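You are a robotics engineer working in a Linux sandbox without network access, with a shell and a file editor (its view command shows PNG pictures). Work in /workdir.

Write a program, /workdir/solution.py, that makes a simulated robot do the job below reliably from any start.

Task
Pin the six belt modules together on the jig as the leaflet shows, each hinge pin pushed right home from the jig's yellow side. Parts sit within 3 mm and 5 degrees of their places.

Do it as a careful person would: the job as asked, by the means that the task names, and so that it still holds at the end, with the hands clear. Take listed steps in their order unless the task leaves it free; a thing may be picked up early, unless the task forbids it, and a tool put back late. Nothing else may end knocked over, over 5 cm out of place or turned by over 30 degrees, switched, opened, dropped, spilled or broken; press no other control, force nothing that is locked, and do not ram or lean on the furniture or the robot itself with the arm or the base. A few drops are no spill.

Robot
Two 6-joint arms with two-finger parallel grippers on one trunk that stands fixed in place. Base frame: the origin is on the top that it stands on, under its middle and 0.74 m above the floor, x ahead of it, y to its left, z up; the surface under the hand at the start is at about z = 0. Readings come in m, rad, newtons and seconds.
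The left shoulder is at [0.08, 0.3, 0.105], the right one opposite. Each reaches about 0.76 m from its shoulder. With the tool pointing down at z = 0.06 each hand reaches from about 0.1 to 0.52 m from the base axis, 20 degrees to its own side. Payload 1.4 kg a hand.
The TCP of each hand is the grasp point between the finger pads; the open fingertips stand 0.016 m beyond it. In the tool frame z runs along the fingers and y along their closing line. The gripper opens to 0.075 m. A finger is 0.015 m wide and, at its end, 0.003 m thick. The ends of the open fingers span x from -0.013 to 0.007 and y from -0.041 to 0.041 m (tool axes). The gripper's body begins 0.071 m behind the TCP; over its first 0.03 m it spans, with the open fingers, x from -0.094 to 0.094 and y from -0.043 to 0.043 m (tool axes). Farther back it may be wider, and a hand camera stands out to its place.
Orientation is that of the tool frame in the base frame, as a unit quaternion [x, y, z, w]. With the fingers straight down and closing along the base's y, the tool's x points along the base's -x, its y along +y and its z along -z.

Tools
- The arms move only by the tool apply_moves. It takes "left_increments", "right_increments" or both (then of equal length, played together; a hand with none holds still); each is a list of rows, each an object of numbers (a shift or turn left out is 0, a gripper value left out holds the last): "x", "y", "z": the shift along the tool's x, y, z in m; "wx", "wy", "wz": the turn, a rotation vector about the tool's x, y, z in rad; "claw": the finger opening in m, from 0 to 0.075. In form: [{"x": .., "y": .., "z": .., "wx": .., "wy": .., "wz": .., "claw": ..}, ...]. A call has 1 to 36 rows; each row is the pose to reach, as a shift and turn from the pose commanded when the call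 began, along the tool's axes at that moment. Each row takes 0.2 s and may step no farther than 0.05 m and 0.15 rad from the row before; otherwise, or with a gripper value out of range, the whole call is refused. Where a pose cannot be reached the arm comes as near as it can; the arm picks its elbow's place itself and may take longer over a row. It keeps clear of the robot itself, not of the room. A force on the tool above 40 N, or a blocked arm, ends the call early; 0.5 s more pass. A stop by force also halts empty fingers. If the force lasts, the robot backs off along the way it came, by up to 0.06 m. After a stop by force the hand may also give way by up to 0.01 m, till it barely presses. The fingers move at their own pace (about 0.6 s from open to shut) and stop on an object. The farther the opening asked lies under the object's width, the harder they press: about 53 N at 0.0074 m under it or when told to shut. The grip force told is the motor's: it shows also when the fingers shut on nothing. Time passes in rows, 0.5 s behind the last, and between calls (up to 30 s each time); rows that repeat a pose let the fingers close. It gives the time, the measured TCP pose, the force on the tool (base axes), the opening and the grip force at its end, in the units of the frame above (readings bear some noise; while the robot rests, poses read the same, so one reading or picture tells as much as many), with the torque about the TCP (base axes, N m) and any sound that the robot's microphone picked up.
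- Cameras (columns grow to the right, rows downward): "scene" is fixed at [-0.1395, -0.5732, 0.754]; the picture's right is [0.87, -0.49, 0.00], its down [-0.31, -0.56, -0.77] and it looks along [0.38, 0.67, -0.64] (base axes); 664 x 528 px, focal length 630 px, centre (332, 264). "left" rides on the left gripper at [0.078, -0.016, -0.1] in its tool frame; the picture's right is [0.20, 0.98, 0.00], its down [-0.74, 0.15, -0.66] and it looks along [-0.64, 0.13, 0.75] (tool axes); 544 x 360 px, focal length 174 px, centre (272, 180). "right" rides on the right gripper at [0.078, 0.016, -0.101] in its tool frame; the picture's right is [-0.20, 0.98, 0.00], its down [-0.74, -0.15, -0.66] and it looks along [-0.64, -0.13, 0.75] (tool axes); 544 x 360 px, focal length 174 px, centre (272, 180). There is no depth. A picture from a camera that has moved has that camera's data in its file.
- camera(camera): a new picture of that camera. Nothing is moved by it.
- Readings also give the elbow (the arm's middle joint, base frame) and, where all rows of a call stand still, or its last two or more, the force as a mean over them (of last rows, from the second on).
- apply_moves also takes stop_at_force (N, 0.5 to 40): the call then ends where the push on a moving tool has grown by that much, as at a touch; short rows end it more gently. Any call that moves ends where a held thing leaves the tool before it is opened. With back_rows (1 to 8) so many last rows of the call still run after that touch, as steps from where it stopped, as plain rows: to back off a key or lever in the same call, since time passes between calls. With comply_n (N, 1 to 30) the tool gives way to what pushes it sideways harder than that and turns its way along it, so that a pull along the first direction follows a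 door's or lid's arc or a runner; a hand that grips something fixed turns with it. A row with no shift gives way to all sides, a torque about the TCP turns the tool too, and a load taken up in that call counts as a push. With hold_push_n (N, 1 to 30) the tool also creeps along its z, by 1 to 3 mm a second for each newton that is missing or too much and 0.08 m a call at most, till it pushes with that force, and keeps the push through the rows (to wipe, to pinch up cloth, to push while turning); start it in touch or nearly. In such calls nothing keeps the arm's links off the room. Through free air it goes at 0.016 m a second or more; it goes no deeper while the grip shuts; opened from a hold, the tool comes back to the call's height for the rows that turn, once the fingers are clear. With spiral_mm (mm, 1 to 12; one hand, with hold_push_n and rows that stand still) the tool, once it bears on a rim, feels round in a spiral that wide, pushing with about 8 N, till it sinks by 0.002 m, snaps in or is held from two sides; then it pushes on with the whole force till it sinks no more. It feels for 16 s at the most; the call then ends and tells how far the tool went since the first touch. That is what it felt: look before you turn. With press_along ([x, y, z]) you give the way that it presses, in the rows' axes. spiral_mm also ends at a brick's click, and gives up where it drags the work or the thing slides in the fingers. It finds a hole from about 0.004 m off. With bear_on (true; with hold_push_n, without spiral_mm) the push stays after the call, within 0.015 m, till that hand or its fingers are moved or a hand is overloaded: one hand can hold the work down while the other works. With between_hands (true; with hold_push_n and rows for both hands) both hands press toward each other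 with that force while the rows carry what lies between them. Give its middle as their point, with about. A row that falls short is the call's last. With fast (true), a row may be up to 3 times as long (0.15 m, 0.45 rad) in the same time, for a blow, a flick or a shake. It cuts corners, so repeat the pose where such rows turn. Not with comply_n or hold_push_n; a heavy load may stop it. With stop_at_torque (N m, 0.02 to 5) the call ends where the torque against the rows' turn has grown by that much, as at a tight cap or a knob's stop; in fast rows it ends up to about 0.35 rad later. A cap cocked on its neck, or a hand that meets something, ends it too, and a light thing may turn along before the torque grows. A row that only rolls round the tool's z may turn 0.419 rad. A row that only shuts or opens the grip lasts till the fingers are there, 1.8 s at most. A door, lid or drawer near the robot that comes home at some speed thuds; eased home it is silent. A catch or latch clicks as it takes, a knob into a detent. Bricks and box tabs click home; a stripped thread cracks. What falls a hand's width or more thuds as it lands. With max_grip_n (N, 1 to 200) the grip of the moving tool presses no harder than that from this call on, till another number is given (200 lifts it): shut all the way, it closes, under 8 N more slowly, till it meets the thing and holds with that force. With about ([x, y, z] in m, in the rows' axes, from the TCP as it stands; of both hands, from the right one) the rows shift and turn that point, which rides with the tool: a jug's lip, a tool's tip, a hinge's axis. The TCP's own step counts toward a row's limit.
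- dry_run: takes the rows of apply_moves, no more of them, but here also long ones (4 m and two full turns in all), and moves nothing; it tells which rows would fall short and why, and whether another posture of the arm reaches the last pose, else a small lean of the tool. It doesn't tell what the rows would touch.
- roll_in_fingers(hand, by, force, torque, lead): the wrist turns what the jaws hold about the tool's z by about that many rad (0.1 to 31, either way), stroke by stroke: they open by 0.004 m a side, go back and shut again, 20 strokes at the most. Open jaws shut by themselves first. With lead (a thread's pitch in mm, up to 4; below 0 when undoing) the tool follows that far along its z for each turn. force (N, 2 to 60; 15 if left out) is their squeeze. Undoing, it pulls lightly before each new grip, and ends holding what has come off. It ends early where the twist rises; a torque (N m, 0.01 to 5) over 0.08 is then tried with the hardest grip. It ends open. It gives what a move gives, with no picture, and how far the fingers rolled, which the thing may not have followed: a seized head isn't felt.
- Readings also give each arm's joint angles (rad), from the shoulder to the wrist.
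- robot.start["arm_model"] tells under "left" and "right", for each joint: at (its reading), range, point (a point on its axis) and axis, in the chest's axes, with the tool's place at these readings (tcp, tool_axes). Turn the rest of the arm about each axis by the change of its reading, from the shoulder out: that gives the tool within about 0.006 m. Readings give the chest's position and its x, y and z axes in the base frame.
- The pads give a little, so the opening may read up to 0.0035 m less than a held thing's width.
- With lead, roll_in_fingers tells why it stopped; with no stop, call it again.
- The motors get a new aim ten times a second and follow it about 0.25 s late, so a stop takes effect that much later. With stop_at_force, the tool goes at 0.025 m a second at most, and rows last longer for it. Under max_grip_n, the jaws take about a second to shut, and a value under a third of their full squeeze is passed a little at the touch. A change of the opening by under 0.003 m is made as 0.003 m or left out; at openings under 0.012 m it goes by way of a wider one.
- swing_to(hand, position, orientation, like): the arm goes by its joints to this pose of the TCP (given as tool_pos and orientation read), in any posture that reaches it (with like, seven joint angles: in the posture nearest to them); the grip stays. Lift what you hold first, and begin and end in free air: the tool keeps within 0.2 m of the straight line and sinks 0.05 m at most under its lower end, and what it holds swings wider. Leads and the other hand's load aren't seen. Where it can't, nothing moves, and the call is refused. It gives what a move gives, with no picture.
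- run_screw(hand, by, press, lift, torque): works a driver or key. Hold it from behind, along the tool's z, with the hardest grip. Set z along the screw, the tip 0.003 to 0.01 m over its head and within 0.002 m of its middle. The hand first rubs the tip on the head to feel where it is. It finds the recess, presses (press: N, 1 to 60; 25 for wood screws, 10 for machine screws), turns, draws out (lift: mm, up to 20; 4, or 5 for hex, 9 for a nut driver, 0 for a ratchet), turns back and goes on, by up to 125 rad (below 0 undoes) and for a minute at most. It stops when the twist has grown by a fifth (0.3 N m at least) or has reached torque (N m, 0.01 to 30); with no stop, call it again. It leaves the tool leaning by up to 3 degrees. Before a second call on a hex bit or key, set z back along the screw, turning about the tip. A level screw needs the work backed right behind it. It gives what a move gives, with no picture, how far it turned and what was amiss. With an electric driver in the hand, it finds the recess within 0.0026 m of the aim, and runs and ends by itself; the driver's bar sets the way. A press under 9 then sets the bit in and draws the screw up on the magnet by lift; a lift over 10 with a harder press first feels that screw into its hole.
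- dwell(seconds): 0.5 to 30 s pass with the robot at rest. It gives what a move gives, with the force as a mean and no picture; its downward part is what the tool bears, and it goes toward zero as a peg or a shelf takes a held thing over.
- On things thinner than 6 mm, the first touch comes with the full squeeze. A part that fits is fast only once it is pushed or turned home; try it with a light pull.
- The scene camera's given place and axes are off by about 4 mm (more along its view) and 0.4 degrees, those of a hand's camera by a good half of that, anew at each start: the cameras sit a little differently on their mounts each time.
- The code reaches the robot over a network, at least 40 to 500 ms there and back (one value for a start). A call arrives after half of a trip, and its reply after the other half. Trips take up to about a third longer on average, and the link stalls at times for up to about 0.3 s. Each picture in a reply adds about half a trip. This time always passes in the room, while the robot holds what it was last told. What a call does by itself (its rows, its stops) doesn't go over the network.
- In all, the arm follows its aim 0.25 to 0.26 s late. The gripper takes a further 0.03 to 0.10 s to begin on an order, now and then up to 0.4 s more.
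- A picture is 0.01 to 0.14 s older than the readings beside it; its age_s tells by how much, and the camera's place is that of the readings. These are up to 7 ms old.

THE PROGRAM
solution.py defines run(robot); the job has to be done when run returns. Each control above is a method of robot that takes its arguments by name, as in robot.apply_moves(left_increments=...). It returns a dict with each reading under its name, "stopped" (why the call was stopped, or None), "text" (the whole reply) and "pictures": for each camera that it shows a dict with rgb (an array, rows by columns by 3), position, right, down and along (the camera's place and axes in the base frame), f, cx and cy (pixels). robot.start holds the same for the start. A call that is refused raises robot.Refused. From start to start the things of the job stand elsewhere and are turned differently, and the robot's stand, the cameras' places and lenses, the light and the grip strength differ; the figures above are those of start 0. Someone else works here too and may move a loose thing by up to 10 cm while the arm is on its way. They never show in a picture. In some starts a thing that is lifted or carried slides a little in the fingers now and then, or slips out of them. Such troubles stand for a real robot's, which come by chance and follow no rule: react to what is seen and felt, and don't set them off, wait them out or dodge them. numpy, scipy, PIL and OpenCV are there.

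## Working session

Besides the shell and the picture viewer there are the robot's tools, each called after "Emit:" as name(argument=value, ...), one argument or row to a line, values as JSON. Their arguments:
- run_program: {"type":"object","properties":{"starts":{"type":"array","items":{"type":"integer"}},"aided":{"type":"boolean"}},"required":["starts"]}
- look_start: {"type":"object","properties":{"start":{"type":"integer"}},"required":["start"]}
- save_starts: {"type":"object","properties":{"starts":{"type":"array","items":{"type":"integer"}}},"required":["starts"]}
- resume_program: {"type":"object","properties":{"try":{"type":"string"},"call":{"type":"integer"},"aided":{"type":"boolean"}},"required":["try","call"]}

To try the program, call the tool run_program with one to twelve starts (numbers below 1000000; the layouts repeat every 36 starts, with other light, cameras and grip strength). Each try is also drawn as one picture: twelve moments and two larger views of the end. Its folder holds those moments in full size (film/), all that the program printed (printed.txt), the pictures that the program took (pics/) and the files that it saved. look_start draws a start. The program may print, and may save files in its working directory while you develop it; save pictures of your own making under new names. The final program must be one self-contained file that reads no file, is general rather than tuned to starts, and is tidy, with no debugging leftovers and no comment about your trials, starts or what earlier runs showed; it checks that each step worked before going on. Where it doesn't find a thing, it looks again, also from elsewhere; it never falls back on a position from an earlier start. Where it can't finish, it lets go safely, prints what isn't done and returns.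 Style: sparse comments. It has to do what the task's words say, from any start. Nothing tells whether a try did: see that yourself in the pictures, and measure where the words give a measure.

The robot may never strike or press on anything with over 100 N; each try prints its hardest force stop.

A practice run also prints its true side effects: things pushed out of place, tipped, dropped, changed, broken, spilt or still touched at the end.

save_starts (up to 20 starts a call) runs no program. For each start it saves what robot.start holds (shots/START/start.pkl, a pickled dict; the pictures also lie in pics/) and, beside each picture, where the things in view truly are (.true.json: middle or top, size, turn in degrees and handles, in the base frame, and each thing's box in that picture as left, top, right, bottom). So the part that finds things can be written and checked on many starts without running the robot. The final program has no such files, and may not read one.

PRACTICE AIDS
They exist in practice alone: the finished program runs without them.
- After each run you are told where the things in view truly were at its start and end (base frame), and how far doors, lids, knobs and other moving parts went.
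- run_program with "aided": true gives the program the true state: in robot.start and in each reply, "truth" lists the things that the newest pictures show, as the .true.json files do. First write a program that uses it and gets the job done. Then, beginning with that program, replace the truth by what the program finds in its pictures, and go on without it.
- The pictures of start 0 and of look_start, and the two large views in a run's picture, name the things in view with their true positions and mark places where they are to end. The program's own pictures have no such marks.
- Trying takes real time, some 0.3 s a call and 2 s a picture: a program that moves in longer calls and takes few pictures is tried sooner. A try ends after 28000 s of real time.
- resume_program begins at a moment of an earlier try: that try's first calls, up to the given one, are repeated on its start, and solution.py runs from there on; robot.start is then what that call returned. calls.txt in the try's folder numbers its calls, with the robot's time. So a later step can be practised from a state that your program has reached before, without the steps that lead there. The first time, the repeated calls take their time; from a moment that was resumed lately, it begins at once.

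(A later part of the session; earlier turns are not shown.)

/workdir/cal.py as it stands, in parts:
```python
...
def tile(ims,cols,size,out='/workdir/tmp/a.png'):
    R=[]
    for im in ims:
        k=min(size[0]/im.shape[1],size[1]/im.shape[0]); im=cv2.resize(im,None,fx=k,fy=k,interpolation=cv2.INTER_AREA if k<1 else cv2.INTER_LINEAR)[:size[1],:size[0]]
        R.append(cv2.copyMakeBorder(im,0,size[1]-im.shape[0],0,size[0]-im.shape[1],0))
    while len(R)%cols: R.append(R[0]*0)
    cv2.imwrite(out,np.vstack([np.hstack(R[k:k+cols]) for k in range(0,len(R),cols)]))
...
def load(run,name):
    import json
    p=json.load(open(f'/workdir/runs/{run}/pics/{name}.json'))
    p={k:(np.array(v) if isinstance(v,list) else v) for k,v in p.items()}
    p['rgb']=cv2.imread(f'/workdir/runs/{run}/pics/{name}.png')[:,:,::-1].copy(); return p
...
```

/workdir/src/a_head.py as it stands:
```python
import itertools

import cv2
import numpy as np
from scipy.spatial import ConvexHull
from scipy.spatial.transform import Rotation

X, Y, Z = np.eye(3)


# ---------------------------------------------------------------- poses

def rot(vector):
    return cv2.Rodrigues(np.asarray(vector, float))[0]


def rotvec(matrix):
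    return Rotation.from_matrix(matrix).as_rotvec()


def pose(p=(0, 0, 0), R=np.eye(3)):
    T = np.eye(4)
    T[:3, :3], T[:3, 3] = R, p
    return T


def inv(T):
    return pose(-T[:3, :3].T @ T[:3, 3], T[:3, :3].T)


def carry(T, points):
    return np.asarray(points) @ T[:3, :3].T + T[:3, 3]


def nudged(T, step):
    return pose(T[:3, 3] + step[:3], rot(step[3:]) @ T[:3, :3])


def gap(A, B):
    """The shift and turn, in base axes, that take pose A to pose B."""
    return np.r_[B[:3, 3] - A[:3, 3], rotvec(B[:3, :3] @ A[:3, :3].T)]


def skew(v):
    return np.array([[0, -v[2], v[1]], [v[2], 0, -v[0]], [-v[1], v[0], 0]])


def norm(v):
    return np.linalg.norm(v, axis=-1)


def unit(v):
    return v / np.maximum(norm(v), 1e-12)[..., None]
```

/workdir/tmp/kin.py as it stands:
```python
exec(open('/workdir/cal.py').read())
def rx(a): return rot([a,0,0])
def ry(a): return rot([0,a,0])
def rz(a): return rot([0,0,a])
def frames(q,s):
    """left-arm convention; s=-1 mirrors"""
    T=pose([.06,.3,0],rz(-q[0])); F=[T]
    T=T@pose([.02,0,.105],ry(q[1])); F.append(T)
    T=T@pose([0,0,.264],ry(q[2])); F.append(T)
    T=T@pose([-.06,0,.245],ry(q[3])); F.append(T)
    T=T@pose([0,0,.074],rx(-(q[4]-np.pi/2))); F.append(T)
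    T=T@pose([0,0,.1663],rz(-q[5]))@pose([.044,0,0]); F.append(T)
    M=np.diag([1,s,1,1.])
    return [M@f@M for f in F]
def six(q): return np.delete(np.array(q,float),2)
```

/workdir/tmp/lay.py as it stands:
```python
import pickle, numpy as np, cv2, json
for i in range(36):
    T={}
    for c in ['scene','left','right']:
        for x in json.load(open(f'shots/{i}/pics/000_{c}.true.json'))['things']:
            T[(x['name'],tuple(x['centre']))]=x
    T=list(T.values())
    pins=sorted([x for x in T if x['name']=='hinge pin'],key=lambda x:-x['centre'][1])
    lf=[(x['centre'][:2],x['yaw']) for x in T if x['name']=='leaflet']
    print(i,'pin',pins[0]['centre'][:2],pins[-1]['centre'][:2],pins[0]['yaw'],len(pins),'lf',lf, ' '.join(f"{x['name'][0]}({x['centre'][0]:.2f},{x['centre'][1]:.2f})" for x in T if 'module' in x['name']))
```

View /workdir/start0/pics/000_scene.png

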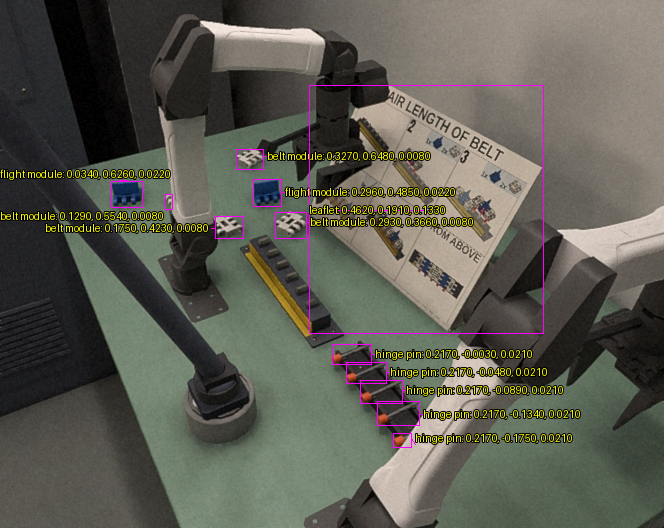

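View /workdir/runs/005_start13/film.png

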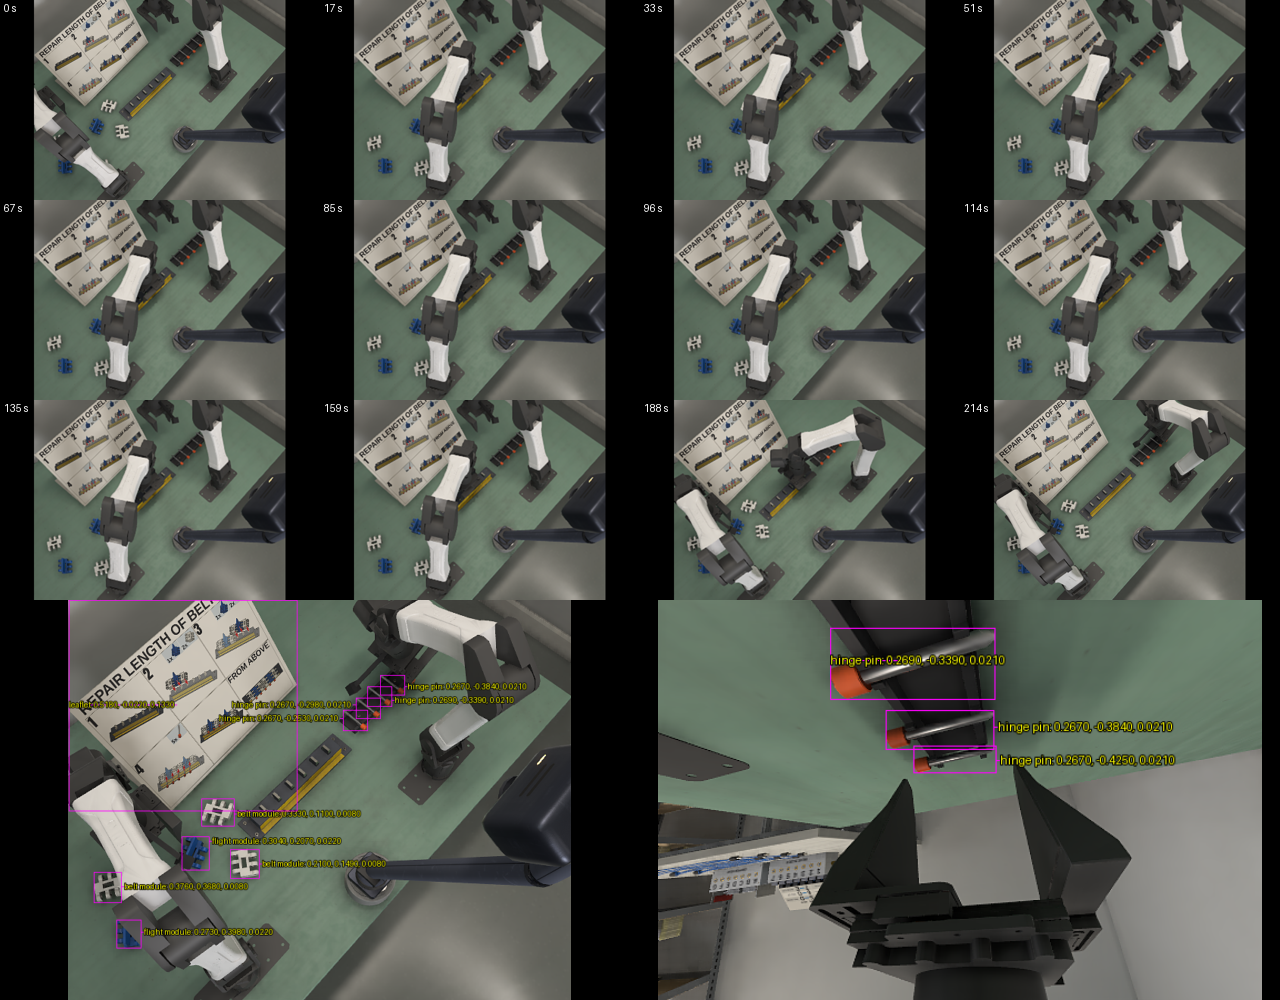

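```bash
cd /workdir; python tmp/lay.py; cat tmp/c8.py; cat tmp/sheet.py tmp/zoom.py; cat runs/005_start13/printed.txt | tail -40
```

```text
0 pin [0.217, -0.003] [0.217, -0.175] -90.0 5 lf [([0.462, 0.191], -84.0)] b(0.17,0.42) f(0.30,0.48) b(0.29,0.37) b(0.13,0.55) f(0.03,0.63) b(0.33,0.65)
1 pin [0.267, -0.253] [0.267, -0.425] -90.0 5 lf [([0.512, -0.169], -75.0)] b(0.12,0.11) f(0.53,0.20) b(0.42,0.13) b(0.32,0.25) f(0.23,0.43) b(0.36,0.42)
2 pin [0.267, -0.153] [0.267, -0.325] -90.0 5 lf [([0.521, 0.009], -91.0)] b(0.16,0.08) f(0.30,0.35) b(0.34,0.24) b(0.21,0.29) f(0.17,0.47) b(0.45,0.33)
3 pin [0.217, -0.403] [0.217, -0.575] -90.0 5 lf [([0.503, -0.192], -86.0)] b(0.12,-0.13) f(0.25,0.10) b(0.30,-0.12) b(0.27,-0.01) f(0.14,0.16) b(0.37,0.11)
4 pin [0.267, -0.153] [0.267, -0.325] -90.0 4 lf [([0.54, 0.011], -107.0)] b(0.15,0.15) f(0.44,0.30) b(0.34,0.21) b(0.31,0.34) f(0.20,0.51)
5 pin [0.267, -0.353] [0.267, -0.525] -90.0 5 lf [] b(0.16,-0.00) f(0.36,0.10) b(0.35,0.01) b(0.27,0.12) f(0.10,0.10) b(0.33,0.24)
6 pin [0.267, -0.403] [0.267, -0.575] -90.0 5 lf [([0.495, -0.312], -91.0)] b(0.23,0.02) f(0.33,0.10) b(0.38,-0.01) b(0.12,0.14) f(0.33,0.25) b(0.47,0.19)
7 pin [0.267, -0.253] [0.267, -0.425] -90.0 5 lf [([0.489, -0.102], -94.0)] b(0.10,0.10) f(0.47,0.22) b(0.33,0.17) b(0.19,0.18) f(0.19,0.43) b(0.30,0.33)
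8 pin [0.267, -0.403] [0.267, -0.575] -90.0 5 lf [] b(0.16,-0.04) f(0.46,0.03) b(0.34,0.01) b(0.25,0.01) f(0.33,0.25) b(0.46,0.13)
9 pin [0.267, 0.047] [0.267, -0.125] -90.0 5 lf [] b(0.14,0.41) f(0.29,0.50) b(0.36,0.34) b(0.12,0.56) f(0.18,0.66) b(0.35,0.59)
10 pin [0.267, -0.153] [0.267, -0.325] -90.0 5 lf [([0.53, 0.001], -95.0)] b(0.16,0.14) f(0.38,0.39) b(0.23,0.31) b(0.22,0.40) f(0.09,0.49) b(0.48,0.38)
11 pin [0.167, -0.403] [0.167, -0.575] -90.0 5 lf [] b(0.03,-0.11) f(0.28,0.10) b(0.25,-0.01) b(0.14,0.01) f(0.13,0.20) b(0.44,0.17)
12 pin [0.267, -0.403] [0.267, -0.575] -90.0 5 lf [] b(0.20,0.03) f(0.38,0.10) b(0.38,0.01) b(0.12,0.13) f(0.15,0.22) b(0.32,0.24)
13 pin [0.267, -0.253] [0.267, -0.425] -90.0 5 lf [([0.518, -0.022], -86.0)] b(0.21,0.15) f(0.30,0.21) b(0.33,0.11) b(0.16,0.30) f(0.27,0.40) b(0.38,0.37)
14 pin [0.167, 0.047] [0.167, -0.125] -90.0 5 lf [([0.447, 0.218], -83.0)] b(-0.01,0.41) f(0.33,0.51) b(0.25,0.40) b(0.19,0.60) f(0.05,0.61) b(0.41,0.63)
15 pin [0.267, -0.153] [0.267, -0.325] -90.0 5 lf [([0.468, -0.011], -76.0)] b(0.11,0.13) f(0.46,0.35) b(0.35,0.31) b(0.25,0.29) f(0.22,0.40) b(0.36,0.47)
16 pin [0.267, -0.353] [0.267, -0.525] -90.0 5 lf [([0.542, -0.104], -75.0)] b(0.12,0.09) f(0.36,0.18) b(0.32,0.07) b(0.23,0.12) f(0.25,0.25) b(0.40,0.33)
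17 pin [0.267, 0.047] [0.267, -0.084] -90.0 4 lf [([0.455, 0.215], -78.0)] b(0.18,0.46) f(0.56,0.56) b(0.38,0.53) b(0.26,0.49) f(0.13,0.67) b(0.46,0.63)
18 pin [0.267, -0.198] [0.267, -0.325] -90.0 4 lf [([0.479, -0.009], -83.0)] b(0.16,0.15) f(0.48,0.28) b(0.30,0.26) b(0.17,0.37) f(0.33,0.34) b(0.42,0.41)
19 pin [0.217, -0.453] [0.217, -0.625] -90.0 5 lf [([0.501, -0.299], -95.0)] b(0.22,-0.01) f(0.11,-0.02) b(0.33,-0.06) b(0.05,0.11) f(0.32,0.09) b(0.31,0.24)
20 pin [0.267, -0.253] [0.267, -0.425] -90.0 5 lf [([0.553, -0.087], -102.0)] b(0.13,-0.00) f(0.47,0.20) b(0.37,0.16) b(0.09,0.11) f(0.20,0.36) b(0.34,0.28)
21 pin [0.267, -0.403] [0.267, -0.575] -90.0 5 lf [] b(0.17,-0.02) f(0.33,0.03) b(0.34,-0.08) b(0.30,0.12) f(0.32,0.22) b(0.42,0.17)
22 pin [0.267, 0.047] [0.267, -0.125] -90.0 5 lf [] b(0.19,0.46) f(0.45,0.52) b(0.30,0.48) b(0.25,0.59) f(0.09,0.75) b(0.25,0.70)
23 pin [0.267, -0.253] [0.267, -0.425] -90.0 5 lf [([0.536, -0.101], -89.0)] b(0.12,0.16) f(0.40,0.17) b(0.36,0.07) b(0.23,0.23) f(0.24,0.36) b(0.34,0.33)
24 pin [0.267, -0.253] [0.267, -0.425] -90.0 5 lf [([0.454, -0.135], -81.0)] f(0.40,0.27) b(0.44,0.18) b(0.16,0.25) f(0.28,0.31) b(0.37,0.43)
25 pin [0.267, -0.153] [0.267, -0.325] -90.0 5 lf [([0.436, -0.065], -95.0)] b(0.27,0.31) f(0.38,0.35) b(0.41,0.24) b(0.13,0.38) f(0.23,0.55) b(0.34,0.47)
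26 pin [0.217, -0.403] [0.217, -0.575] -90.0 5 lf [([0.49, -0.246], -80.0)] b(0.11,-0.00) f(0.26,0.09) b(0.29,-0.07) b(0.10,0.12) f(0.22,0.29) b(0.39,0.17)
27 pin [0.267, -0.253] [0.267, -0.425] -90.0 5 lf [([0.554, -0.097], -70.0)] b(0.14,0.06) f(0.41,0.25) b(0.34,-0.01) b(0.29,0.30) f(0.30,0.44) b(0.55,0.26)
28 pin [0.217, -0.403] [0.217, -0.575] -90.0 5 lf [([0.414, -0.31], -101.0)] b(0.06,-0.15) f(0.27,0.05) b(0.27,-0.04) b(0.10,-0.03) f(0.18,0.16) b(0.40,0.19)
29 pin [0.267, 0.047] [0.267, -0.125] -90.0 5 lf [] b(0.13,0.44) f(0.31,0.61) b(0.40,0.47) b(0.25,0.52) f(0.17,0.68) b(0.54,0.56)
30 pin [0.267, -0.253] [0.267, -0.425] -90.0 5 lf [([0.516, -0.01], -90.0)] b(0.28,0.20) f(0.40,0.26) b(0.36,0.03) b(0.12,0.12) f(0.21,0.34) b(0.31,0.36)
31 pin [0.267, -0.403] [0.267, -0.575] -90.0 5 lf [] b(0.17,-0.01) f(0.42,0.07) b(0.29,0.04) b(0.12,0.08) f(0.31,0.23) b(0.46,0.16)
32 pin [0.267, -0.403] [0.267, -0.575] -90.0 5 lf [] b(0.14,0.00) f(0.32,0.11) b(0.34,0.03) b(0.20,0.10) f(0.25,0.23) b(0.41,0.20)
33 pin [0.267, -0.253] [0.267, -0.425] -90.0 5 lf [([0.431, -0.128], -91.0)] b(0.07,0.11) f(0.34,0.26) b(0.39,0.14) b(0.18,0.30) f(0.22,0.42) b(0.32,0.38)
34 pin [0.267, -0.253] [0.267, -0.425] -90.0 5 lf [([0.481, -0.14], -76.0)] b(0.15,0.11) f(0.36,0.29) b(0.35,0.18) b(0.21,0.23) b(0.31,0.41)
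35 pin [0.267, -0.253] [0.267, -0.425] -90.0 5 lf [([0.529, -0.07], -82.0)] b(0.08,0.09) f(0.47,0.24) b(0.20,0.16) b(0.23,0.25) f(0.38,0.45) b(0.35,0.30)
exec(open('/workdir/tmp/kin.py').read())
log=pickle.load(open('runs/005_start13/log.pkl','rb'))
for tag,r in log[1::25]:
    if 'left_tool_pos' not in r: continue
    for h,s in (('left',1),('right',-1)):
        T=frames(six(r[h+'_joint angles']),s)[-1]
        print(h,gap(T,pose(r[h+'_tool_pos'],Rotation.from_quat(r[h+'_orientation']).as_matrix()))*1e3,end='')
    print()
def wire(im,p,T,V,col,sc,off):
    so=Solid(V,0); uv=(proj(p,carry(inv(cam_pose(p))@T,V))+.5-off)*sc
    for a,b,n1,n2 in so.E: cv2.line(im,tuple(uv[a].astype(int)),tuple(uv[b].astype(int)),col,1)
def cyl(r,z0,z1,x=0,y=0,axis=2,n=10):
    V=lathe([(z0,r),(z1,r)],n=n)
    V=V[:,[1,2,0]] if axis==2 else V[:,[1,0,2]] if axis==1 else V
    return V
ims=[]
for i,h,s in ((6,'right',-1),(24,'right',-1),(3,'right',-1),(8,'right',-1),(13,'right',-1),(1,'right',-1)):
    st=pickle.load(open(f'shots/{i}/start.pkl','rb')); p=st['pictures']['scene']; F=frames(six(st[h+'_joint angles']),s)
    c=proj(p,carry(inv(cam_pose(p))@F[5],[[0,0,-.1]]))[0]; d=carry(inv(cam_pose(p)),F[5][:3,3])[2]; hw=int(.19*p['f']/d)
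    off=c.astype(int)-hw; sc=320/hw
    im=cv2.copyMakeBorder(((p['rgb'][:,:,::-1]/255.)**.5*255).astype(np.uint8),600,600,600,600,0)[off[1]+600:off[1]+600+2*hw,off[0]+600:off[0]+600+2*hw]
    im=cv2.resize(im,(640,640),interpolation=cv2.INTER_CUBIC)
    wire(im,p,F[5],box(-.094,.006,-.043,.043,-.101,-.071),(0,0,255),sc,off)
    wire(im,p,F[5],box(.063,.093,.001,.031,-.116,-.086),(0,255,0),sc,off)
    wire(im,p,F[5],cyl(.03,-.14,-.1)+[-.044,0,0],(255,0,0),sc,off)
    wire(im,p,F[4],cyl(.03,-.035,.035,axis=0),(0,255,255),sc,off)
    wire(im,p,F[3],cyl(.03,-.035,.035,axis=1),(255,255,0),sc,off)
    ims.append(im)
tile(ims,3,(640,640))
import sys, cv2, numpy as np, glob, os
# usage: sheet.py out cols scale files...
out,cols,sc=sys.argv[1],int(sys.argv[2]),float(sys.argv[3])
crop=None
files=sys.argv[4:]
if files[0].startswith('crop='):
    crop=list(map(int,files[0][5:].split(','))); files=files[1:]
ims=[]
for f in files:
    im=cv2.imread(f)
    if crop: im=im[crop[1]:crop[3],crop[0]:crop[2]]
    im=cv2.resize(im,None,fx=sc,fy=sc,interpolation=cv2.INTER_CUBIC if sc>1 else cv2.INTER_AREA)
    cv2.putText(im,os.path.basename(f)[:-4],(5,18),0,.6,(0,255,255),1)
    ims.append(im)
H=max(i.shape[0] for i in ims); W=max(i.shape[1] for i in ims)
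ims=[cv2.copyMakeBorder(i,0,H-i.shape[0],0,W-i.shape[1],0) for i in ims]
while len(ims)%cols: ims.append(ims[0]*0)
cv2.imwrite(out,np.vstack([np.hstack(ims[k:k+cols]) for k in range(0,len(ims),cols)]))
import sys, cv2, numpy as np, os
# zoom.py out cols scale half file:x:y ...
out,cols,sc,h=sys.argv[1],int(sys.argv[2]),float(sys.argv[3]),int(sys.argv[4])
ims=[]
for a in sys.argv[5:]:
    f,x,y=a.split(':'); x=int(x); y=int(y)
    im=cv2.copyMakeBorder(cv2.imread(f),h,h,h,h,0)[y:y+2*h,x:x+2*h]
    g=float(os.environ.get('G',1))
    im=((im/255.)**g*255).astype(np.uint8)
    im=cv2.resize(im,None,fx=sc,fy=sc,interpolation=cv2.INTER_CUBIC)
    cv2.putText(im,os.path.basename(f)[:-4]+f' {x-h},{y-h}',(5,18),0,.6,(0,255,255),1)
    ims.append(im)
while len(ims)%cols: ims.append(ims[0]*0)
cv2.imwrite(out,np.vstack([np.hstack(ims[k:k+cols]) for k in range(0,len(ims),cols)]))
116.41590118408203
refused view it found no way there; nothing moved
170.2304184436798
```

```bash
cd /workdir; cat > src/b_arm.py <<'EOF'


# ---------------------------------------------------------------- kinematics
# Joint values are those of the left arm; the right arm is its mirror image.

SIDE = {"left": 1, "right": -1}
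LOW = np.array([-2.583, -1.536, 0.035, -1.536, 0.035, -2.059])
HIGH = np.array([3.019, 2.059, 3.054, 1.536, 3.107, 2.059])
OFFSETS = np.array([[.06, .3, 0], [.02, 0, .105], [0, 0, .264], [-.06, 0, .245], [0, 0, .074], [0, 0, .1663]])
AXES = np.array([-Z, Y, Y, Y, -X, -Z])
ZEROS = np.array([0, 0, 0, 0, np.pi / 2, 0])
TCP_OFFSET = 0.044
DOWN = np.diag([-1., 1., -1.])


def link_frames(hand, q):
    """Frames of the six links for joint values (..., 6); the last one is the tool's."""
    q = np.asarray(q) - ZEROS
    frames, T = [], np.eye(4)
    for j, (offset, axis) in enumerate(zip(OFFSETS, AXES)):
        K, angle = skew(axis), q[..., j, None, None]
        step = np.tile(pose(offset), q.shape[:-1] + (1, 1))
        step[..., :3, :3] += np.sin(angle) * K + (1 - np.cos(angle)) * (K @ K)
        T = T @ step
        frames.append(T)
    frames[-1] = T @ pose(TCP_OFFSET * X)
    mirror = np.array([1, SIDE[hand], 1, 1])
    return np.stack(frames, -3) * np.outer(mirror, mirror)


def tool_pose(hand, q):
    return link_frames(hand, q)[..., 5, :, :]


def joints_for(hand, T):
    """Joint values for tool poses (..., 4, 4); NaN where the arm is too short."""
    mirror = np.array([1, SIDE[hand], 1, 1])
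    T = T * np.outer(mirror, mirror)
    x, y, z, p = np.moveaxis(T[..., :3, :], -1, 0)
    wrist = p - OFFSETS[5, 2] * z - TCP_OFFSET * x - OFFSETS[0]
    heading = np.arctan2(wrist[..., 1], wrist[..., 0])
    out = np.stack([np.cos(heading), np.sin(heading), 0 * heading], -1)
    across = np.cross(Z, out)
    pitch = np.arctan2(dot(z, out), z[..., 2]) % (2 * np.pi)
    u = dot(wrist, out) - OFFSETS[4, 2] * np.sin(pitch) - OFFSETS[1, 0]
    v = wrist[..., 2] - OFFSETS[4, 2] * np.cos(pitch) - OFFSETS[1, 2]
    upper, fore = norm(OFFSETS[2:4])
    with np.errstate(invalid="ignore"):
        bend = np.arccos((u * u + v * v - upper ** 2 - fore ** 2) / (2 * upper * fore))
    shoulder = np.arctan2(u, v) - np.arctan2(fore * np.sin(bend), upper + fore * np.cos(bend))
    elbow = bend + np.arctan2(-OFFSETS[3, 0], OFFSETS[3, 2])
    return np.stack([-heading, shoulder, elbow, pitch - shoulder - elbow,
                     np.arccos(np.clip(-dot(z, across), -1, 1)),
                     np.arctan2(-dot(x, across), dot(y, across))], -1)


def slack(q):
    """How far the joints are from their limits, in rad."""
    return np.nan_to_num(np.minimum(q - LOW, HIGH - q), nan=-1).min(-1)


def jacobian(hand, q):
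    T = tool_pose(hand, q)
    return np.stack([gap(T, moved) for moved in tool_pose(hand, q + 1e-5 * np.eye(6))], 1) / 1e-5
EOF
cat >> src/a_head.py <<'EOF'


def dot(a, b):
    return (a * b).sum(-1)
EOF
cat > tmp/d1.py <<'EOF'
exec(open('/workdir/tmp/kin.py').read())
exec(open('/workdir/src/b_arm.py').read())
rng=np.random.default_rng(0)
for h in SIDE:
    q=np.array([0,.5,1.5,.8,1.57,0])+rng.normal(size=(200,6))*.3
    T=tool_pose(h,q); print(np.nanmax(abs(T[0]-frames(q[0],SIDE[h])[-1])), np.nanpercentile(abs(joints_for(h,T)-q),[50,90,100],axis=0))
log=pickle.load(open('runs/005_start13/log.pkl','rb'))
cmd=None
np.set_printoptions(precision=1)
prev=None
for tag,r in log[1:]:
    if tag[0]=='swing' and tag[1]=='left': cmd=pose(tag[2],tag[3])
    elif tag[0]=='step' and tag[1]=='left':
        k=tag[2]; cmd=cmd@pose([k.get(a,0) for a in 'xyz'],rot([k.get(a,0) for a in ('wx','wy','wz')]))
    else: continue
    qc=joints_for('left',cmd); q=six(r['left_joint angles'])
    if prev is None: prev=qc
    print(tag[0],tag[2] if tag[0]=='step' else '',(qc-prev)*1e3,'lag',(qc-q)*1e3, np.array(r['left_wrist_force'])); prev=qc
EOF
python tmp/d1.py | cut -c1-190 | awk 'NR<60 || NR>130'
```

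```text
2.220446049250313e-16 [[0. 0. 0. 0. 0. 0.]
 [0. 0. 0. 0. 0. 0.]
 [0. 0. 0. 0. 0. 0.]]
2.220446049250313e-16 [[0. 0. 0. 0. 0. 0.]
 [0. 0. 0. 0. 0. 0.]
 [0. 0. 0. 0. 0. 0.]]
swing  [0. 0. 0. 0. 0. 0.] lag [-0.4 -2.1  1.3  0.4 -0.2  1.6] [ 4.3 -0.8  2.6]
swing  [ 716.5  378.3 -335.6  -42.7    0.  -854.3] lag [-2.9  8.2 -4.3  8.7 -3.2 -4.7] [ 2.  -3.2  1.7]
step {'x': 0} [0. 0. 0. 0. 0. 0.] lag [-2.9  6.2 -4.3  6.7 -2.2 -5.7] [-0.5  1.2  0.5]
step {'x': 0} [0. 0. 0. 0. 0. 0.] lag [-2.9  6.2 -4.3  6.7 -2.2 -5.7] [-0.7  1.  -0.8]
step {'x': 0.0015} [-1.9 -5.4  8.  -2.6  0.  -1.9] lag [-2.8  0.8  3.7  4.1 -2.2 -6.6] [ 0.6 -0.9  0.8]
step {'x': 0.0015} [-1.9 -5.4  8.  -2.6  0.  -1.9] lag [-4.7 -2.6 -0.4  3.5 -2.2 -6.5] [ 0.9 -1.2  0.8]
step {'x': 0.0015} [-1.9 -5.3  7.9 -2.6  0.  -1.9] lag [-2.6 -5.9  2.5  1.  -2.2 -4.4] [ 0.8 -2.3  0.2]
step {'x': 0.0015} [-1.9 -5.3  7.8 -2.5  0.  -1.9] lag [-3.5 -4.2 -2.6  1.4 -2.2 -5.3] [ 1.1 -2.9 -0.1]
step {'x': 0.0015} [-1.9 -5.3  7.8 -2.5  0.  -1.9] lag [-3.4 -4.5  0.1 -1.  -2.2 -5.2] [ 0.7 -1.2  0.4]
step {'x': 0.0015} [-1.9 -5.3  7.7 -2.4  0.  -1.9] lag [-1.3 -6.7  0.8  0.5 -2.2 -5.1] [ 3.3 -5.6  0.9]
step {'x': -0.0015} [ 1.9  5.3 -7.7  2.4  0.   1.9] lag [-1.4 -1.5 -4.9  1.  -2.2 -3.2] [-0.5  0.3 -1.4]
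step {'x': -0.0015} [ 1.9  5.3 -7.8  2.5  0.   1.9] lag [ 0.5  2.8 -3.6  1.4 -2.2 -3.3] [-1.4  1.1 -0.8]
step {'x': -0.0015} [ 1.9  5.3 -7.8  2.5  0.   1.9] lag [ 0.4  8.1 -8.5  4.  -2.2  0.6] [-0.2  1.8 -0.9]
step {'x': -0.0015} [ 1.9  5.3 -7.9  2.6  0.   1.9] lag [  2.3   9.4 -12.4   8.5  -2.2   0.5] [-0.6  2.6 -0.4]
step {'x': -0.0015} [ 1.9  5.4 -8.   2.6  0.   1.9] lag [  2.2   9.8 -10.3   7.1  -2.2   2.4] [-0.3  1.1 -0.7]
step {'x': -0.0015} [ 1.9  5.4 -8.   2.6  0.   1.9] lag [  3.1   8.2 -11.3   8.7  -2.2   2.3] [-0.6  1.7 -1.1]
step {'x': -0.0015} [ 1.9  5.4 -8.1  2.7  0.   1.9] lag [ 3.   6.6 -5.4  5.4 -2.2  3.2] [-1.8  2.2 -1.1]
step {'x': -0.0015} [ 1.9  5.4 -8.1  2.7  0.   1.9] lag [  4.8   9.  -11.6  10.1  -2.2   3. ] [-1.9  2.8  0.9]
step {'x': -0.0015} [ 1.8  5.5 -8.2  2.8  0.   1.8] lag [ 2.7  7.5 -9.8  9.9 -2.2  0.9] [-0.8  3.7 -1.1]
step {'x': -0.0015} [ 1.8  5.5 -8.3  2.8  0.   1.8] lag [ 3.5  6.  -6.   6.7 -2.2  2.7] [-0.8  1.7 -0.6]
step {'x': -0.0015} [ 1.8  5.5 -8.4  2.8  0.   1.8] lag [  5.3   7.5 -10.4   9.5  -2.2   4.5] [ 0.5  1.7 -0.4]
step {'x': -0.0015} [ 1.8  5.5 -8.4  2.9  0.   1.8] lag [ 5.1  6.  -6.8  7.4 -2.2  5.3] [-1.1  2.4 -1.2]
step {'x': 0.0015} [-1.8 -5.5  8.4 -2.9  0.  -1.8] lag [ 3.3  0.5  1.6  6.5 -2.2  3.5] [ 1.  -0.9  0.5]
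step {'x': 0.0015} [-1.8 -5.5  8.4 -2.8  0.  -1.8] lag [ 1.5 -5.   1.   1.7 -2.2  1.7] [ 1.3 -1.9  0.3]
step {'x': 0.0015} [-1.8 -5.5  8.3 -2.8  0.  -1.8] lag [ 1.7 -5.5 -0.8  0.9 -2.2  0.9] [ 2.4 -2.5  0.6]
step {'x': 0.0015} [-1.8 -5.5  8.2 -2.8  0.  -1.8] lag [-0.2 -5.   0.4  1.1 -2.2 -2. ] [ 1.6 -5.5  1.8]
step {'x': 0.0015} [-1.9 -5.4  8.1 -2.7  0.  -1.9] lag [-1.  -3.4 -0.4 -1.6 -2.2 -2.8] [ 0.9 -2.5 -0.2]
step {'x': 0.0015} [-1.9 -5.4  8.1 -2.7  0.  -1.9] lag [-2.9 -7.8  4.7 -2.3 -2.2 -4.7] [ 2.5 -5.6  1. ]
step {'y': 0.0015} [-3.3  3.1 -4.6  1.5  0.  -3.3] lag [-2.2 -4.8 -1.9 -2.7 -2.2 -4. ] [-0.8  0.2 -0.5]
step {'y': 0.0015} [-3.3  3.1 -4.6  1.5  0.  -3.3] lag [-2.5  0.3 -6.5  2.8 -2.2 -5.3] [-0.8 -0.4  0.5]
step {'y': 0.0015} [-3.3  3.1 -4.7  1.6  0.  -3.3] lag [-1.7  1.5 -4.2  2.4 -2.2 -5.5] [-0.1  0.8 -0.2]
step {'y': 0.0015} [-3.3  3.1 -4.7  1.6  0.  -3.3] lag [-3.   4.6 -5.9  3.9 -2.2 -4.8] [-4.1  6.4 -1. ]
step {'y': 0.0015} [-3.2  3.2 -4.8  1.6  0.  -3.2] lag [ -1.2   6.8 -10.7   5.5  -2.2  -5. ] [-5.1  5.8 -2.1]
step {'y': 0.0015} [-3.2  3.2 -4.8  1.6  0.  -3.2] lag [-4.5  6.  -4.5  5.2 -2.2 -8.3] [-1.7  2.8 -0.6]
step {'y': -0.0015} [ 3.2 -3.2  4.8 -1.6  0.   3.2] lag [-3.2  2.8  0.3  3.5 -2.2 -5. ] [ 0.6 -0.7  1. ]
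step {'y': -0.0015} [ 3.2 -3.2  4.8 -1.6  0.   3.2] lag [-2.   1.6  0.1  3.9 -2.2 -3.8] [ 1.5 -2.9  1.7]
step {'y': -0.0015} [ 3.3 -3.1  4.7 -1.6  0.   3.3] lag [ 1.3 -3.5  2.8  0.4 -2.2 -0.5] [ 1.1 -1.2  1. ]
step {'y': -0.0015} [ 3.3 -3.1  4.7 -1.6  0.   3.3] lag [ 3.5 -1.7 -1.5  0.8 -2.2  1.7] [ 5.2 -5.   1.1]
step {'y': -0.0015} [ 3.3 -3.1  4.6 -1.5  0.   3.3] lag [ 2.8 -4.8  0.1 -0.7 -2.2  3. ] [ 1.4 -1.3  0.4]
step {'y': -0.0015} [ 3.3 -3.1  4.6 -1.5  0.   3.3] lag [ 1.1 -5.8  2.7 -2.3 -2.2  1.3] [ 1.3 -2.4  1.3]
step {'y': -0.0015} [ 3.3 -3.   4.5 -1.5  0.   3.3] lag [ 0.4 -6.9  2.2  0.3 -2.2  2.6] [ 1.9 -2.2  0.3]
step {'y': -0.0015} [ 3.3 -3.   4.5 -1.5  0.   3.3] lag [ 2.7 -6.9  2.7 -1.2 -2.2  1.9] [ 0.7 -2.3  0.6]
step {'y': -0.0015} [ 3.3 -3.   4.5 -1.5  0.   3.3] lag [ 4.1 -5.9  2.2 -1.7 -2.2  4.3] [ 1.2 -0.6  0.4]
step {'y': -0.0015} [ 3.3 -3.   4.4 -1.4  0.   3.3] lag [ 2.4 -5.9  3.6 -1.1 -2.2  1.6] [ 2.6 -1.7  0.7]
step {'y': -0.0015} [ 3.4 -2.9  4.4 -1.4  0.   3.4] lag [ 3.8 -4.8  3.9 -4.5 -2.2  4. ] [ 1.9 -1.1 -0.2]
step {'y': -0.0015} [ 3.4 -2.9  4.3 -1.4  0.   3.4] lag [ 3.1 -4.7  1.3 -1.9 -0.2  1.3] [ 1.2 -2.3  0.4]
step {'y': 0.0015} [-3.4  2.9 -4.3  1.4  0.  -3.4] lag [ 1.8 -1.8 -3.1 -2.5 -0.2 -0. ] [ 0.3  1.2 -0.4]
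step {'y': 0.0015} [-3.4  2.9 -4.4  1.4  0.  -3.4] lag [-1.6  0.1 -7.4  0.9 -2.2 -3.4] [-1.4  3.7 -1.7]
step {'y': 0.0015} [-3.3  3.  -4.4  1.4  0.  -3.3] lag [-0.9  4.1 -7.8  2.3 -2.2 -4.7] [-0.6  1.2 -0.8]
step {'y': 0.0015} [-3.3  3.  -4.5  1.5  0.  -3.3] lag [-3.3  6.1 -9.3  3.8 -2.2 -6.1] [-1.3  1.2 -0.4]
step {'y': 0.0015} [-3.3  3.  -4.5  1.5  0.  -3.3] lag [ -2.6   9.1 -11.8   5.3  -2.2  -6.4] [-0.2  2.6 -0.4]
step {'y': 0.0015} [-3.3  3.  -4.5  1.5  0.  -3.3] lag [ -0.9   8.2 -11.3   4.7  -2.2  -4.7] [-3.5  4.9 -1.6]
step {'z': 0.0015} [ 0.   0.5  5.3 -5.7  0.   0. ] lag [-3.9  8.6 -6.   3.  -2.2 -5.7] [-2.8  5.2 -2. ]
step {'claw': 0.06} [0. 0. 0. 0. 0. 0.] lag [ 1.1 -0.8 -2.3 -0.3  1.8  1.3] [ 0.6 -0.5  0. ]
step {'claw': 0.054} [0. 0. 0. 0. 0. 0.] lag [ 1.1 -0.8 -2.3 -0.3  1.8 -0.7] [-0.3  0.7  0.1]
step {'claw': 0.04} [0. 0. 0. 0. 0. 0.] lag [ 1.1 -0.8  2.7 -2.3  1.8  1.3] [-1.2  1.6 -0.2]
step {'claw': 0.025} [0. 0. 0. 0. 0. 0.] lag [ 1.1 -0.8  2.7 -2.3  1.8 -0.7] [-0.2  0.8 -0.9]
step {'claw': 0.012} [0. 0. 0. 0. 0. 0.] lag [ 1.1 -0.8  2.7 -2.3  1.8 -0.7] [-0.5 -0.2 -0.3]
step {'claw': 0.0} [0. 0. 0. 0. 0. 0.] lag [ 1.1 -0.8  2.7 -2.3  1.8 -0.7] [-0.5  0.4 -0.4]
step {'claw': 0.075} [0. 0. 0. 0. 0. 0.] lag [ 1.1 -0.8  2.7 -2.3  1.8 -0.7] [ 1.2  0.  -0.2]
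swing  [  66.   244.2 -350.7  106.5    0.    66. ] lag [ 2.1  8.4 -9.1  8.3  3.8  2.3] [-2.   6.1 -2. ]
swing  [-136.  -398.8  650.8 -252.     0.  -136. ] lag [ 1.2 -6.5  4.8 -0.7  1.8 -2.6] [ 1.3 -4.   0.7]
swing  [  35.5   -3.2    4.3   -1.1    0.  1606.3] lag [ 4.6 -1.7 -1.9 -1.9  1.8  1.6] [ 1.7 -2.4  0.4]
swing  [ 75.9 -39.7 114.3 -74.6   0.   75.9] lag [ 2.5 -6.3  4.4 -3.4  1.8  3.5] [ 3.7 -5.5  0. ]
swing  [  -0.8 -212.8  158.4 -190.4  440.4  -55.9] lag [-0.3 -6.1  5.7 -3.9 -0.8 -8.4] [ 0.8 -2.3  1.8]
swing  [ -170.5    27.8   -55.   -139.3  -733.  -1624.7] lag [-4.8  2.6 -2.3 -3.2 -6.8 -6.1] [ 0.  -1.1  0.1]
swing  [-751.   -44.5 -173.   628.9  292.6  758.4] lag [-0.7 -3.8 -2.3  0.7 -0.2  3.3] [-4.   0.  -2.1]
```

```bash
cd /workdir; cat > tmp/e1.py <<'EOF'
exec(open('/workdir/cal.py').read())
def table_colour(rgb):
    c=rgb.reshape(-1,3)[::7].astype(float)+4
    a=np.log(c[:,1]/c[:,0]); b=np.log(c[:,1]/c[:,2])
    s=a+b; ok=(c[:,1]>45)&(s>.25)&(a>.05)&(b>0)&(s<1.2)
    return np.median(c[ok],0)-4, ok.mean()
W=900; canvas=np.zeros((W,W,3),np.uint8); canvas2=canvas.copy()
for i in range(36):
    st=pickle.load(open(f'shots/{i}/start.pkl','rb')); row=[]
    for c,p in st['pictures'].items():
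        t,fr=table_colour(p['rgb']); row.append(f'{c[0]} {t} {fr:.2f}')
        im=cv2.GaussianBlur(p['rgb'].astype(np.float32),(0,0),.8)
        v=np.log((im+8)/(t+8)).reshape(-1,3)[::3]; col=(np.clip(np.exp(v)*[95,130,100],0,255))[:,::-1]
        a=v[:,0]-v[:,1]; b=v[:,2]-v[:,1]; l=v.mean(1)
        x=np.clip(W/2+a*250,0,W-1).astype(int); y=np.clip(W/2-b*250,0,W-1).astype(int); canvas[y,x]=col
        x=np.clip(W/2+(a+b)*250,0,W-1).astype(int); y=np.clip(W/3-l*200,0,W-1).astype(int); canvas2[y,x]=col
    print(i,*row)
for cv in (canvas,canvas2):
    for k in range(-3,4): cv2.line(cv,(W//2+k*125,0),(W//2+k*125,W),(90,90,90),1)
for k in range(-3,4): cv2.line(canvas,(0,W//2+k*125),(W,W//2+k*125),(90,90,90),1); cv2.line(canvas2,(0,W//3+k*200),(W,W//3+k*200),(90,90,90),1)
cv2.imwrite('tmp/a.png',np.hstack([canvas,canvas2]))
EOF
python tmp/e1.py; python tmp/sheet.py tmp/b.png 4 0.85 $(for i in 0 2 3 5 8 9 11 15 18 19 22 24 26 28 31 33; do echo shots/$i/pics/000_left.png; done)
```

```text
0 s [103. 119. 101.] 0.26 r [101. 125. 111.] 0.39 l [ 90. 110.  96.] 0.38
1 s [105. 125. 101.] 0.37 r [ 93. 109.  86.] 0.37 l [110. 128. 106.] 0.48
2 s [85. 98. 81.] 0.32 r [ 97. 107.  86.] 0.39 l [ 95. 108.  89.] 0.43
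3 s [115. 141. 126.] 0.34 r [ 86. 100.  86.] 0.40 l [110. 132. 121.] 0.07
4 s [123. 151. 135.] 0.21 r [110. 140. 124.] 0.41 l [112. 143. 128.] 0.45
5 s [115. 138. 118.] 0.34 r [129. 158. 137.] 0.40 l [146. 179. 157.] 0.40
6 s [124. 147. 120.] 0.28 r [118. 137. 112.] 0.43 l [107. 124. 103.] 0.36
7 s [78. 99. 87.] 0.38 r [76. 97. 85.] 0.39 l [101. 123. 106.] 0.45
8 s [ 98. 118. 102.] 0.31 r [ 98. 121. 107.] 0.42 l [117. 143. 127.] 0.36
9 s [ 96. 117. 101.] 0.32 r [ 92. 110.  93.] 0.38 l [111. 133. 113.] 0.43
10 s [ 85. 100.  85.] 0.33 r [ 89. 101.  85.] 0.39 l [ 85. 101.  87.] 0.51
11 s [100. 120. 100.] 0.27 r [111. 139. 117.] 0.45 l [111. 136. 117.] 0.38
12 s [ 99. 113.  94.] 0.15 r [113. 128. 106.] 0.42 l [134. 154. 129.] 0.37
13 s [ 94. 114.  97.] 0.40 r [ 88. 102.  85.] 0.42 l [ 99. 118. 102.] 0.38
14 s [119. 140. 122.] 0.25 r [118. 139. 120.] 0.30 l [122. 139. 120.] 0.31
15 s [ 83. 101.  85.] 0.34 r [104. 121. 102.] 0.37 l [ 97. 119. 103.] 0.41
16 s [114. 139. 115.] 0.23 r [125. 146. 120.] 0.39 l [142. 168. 141.] 0.37
17 s [113. 135. 110.] 0.25 r [104. 123. 102.] 0.35 l [105. 127. 104.] 0.48
18 s [ 94. 119. 103.] 0.28 r [ 94. 113. 100.] 0.37 l [ 92. 115. 101.] 0.39
19 s [111. 133. 116.] 0.34 r [77. 97. 88.] 0.42 l [103. 130. 116.] 0.34
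20 s [131. 154. 128.] 0.31 r [110. 135. 110.] 0.45 l [114. 132. 106.] 0.44
21 s [109. 128. 105.] 0.34 r [ 92. 114.  98.] 0.43 l [121. 148. 128.] 0.36
22 s [101. 121. 104.] 0.28 r [ 98. 121. 107.] 0.35 l [104. 127. 112.] 0.45
23 s [ 89. 107.  92.] 0.37 r [ 94. 117. 102.] 0.43 l [101. 122. 106.] 0.41
24 s [133. 166. 146.] 0.23 r [ 94. 117.  99.] 0.33 l [ 95. 119. 103.] 0.47
25 s [ 84. 103.  90.] 0.30 r [ 98. 121. 105.] 0.33 l [108. 128. 108.] 0.43
26 s [119. 141. 121.] 0.31 r [ 96. 117. 102.] 0.37 l [ 99. 119. 103.] 0.37
27 s [ 81. 101.  90.] 0.28 r [101. 123. 111.] 0.42 l [101. 123. 108.] 0.40
28 s [ 90. 114. 103.] 0.43 r [112. 135. 117.] 0.43 l [118. 135. 114.] 0.37
29 s [ 96. 113.  95.] 0.30 r [102. 119.  99.] 0.35 l [ 98. 115.  96.] 0.43
30 s [124. 152. 131.] 0.26 r [107. 136. 121.] 0.42 l [100. 120. 104.] 0.37
31 s [107. 124. 100.] 0.36 r [ 88. 108.  90.] 0.43 l [111. 126. 104.] 0.38
32 s [ 85. 105.  92.] 0.35 r [ 89. 107.  93.] 0.42 l [124. 149. 130.] 0.34
33 s [108. 136. 118.] 0.28 r [111. 134. 117.] 0.30 l [112. 132. 111.] 0.41
34 s [111. 139. 123.] 0.31 r [ 95. 115. 100.] 0.31 l [102. 122. 104.] 0.44
35 s [117. 140. 116.] 0.26 r [ 99. 117.  97.] 0.44 l [124. 145. 124.] 0.41
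```

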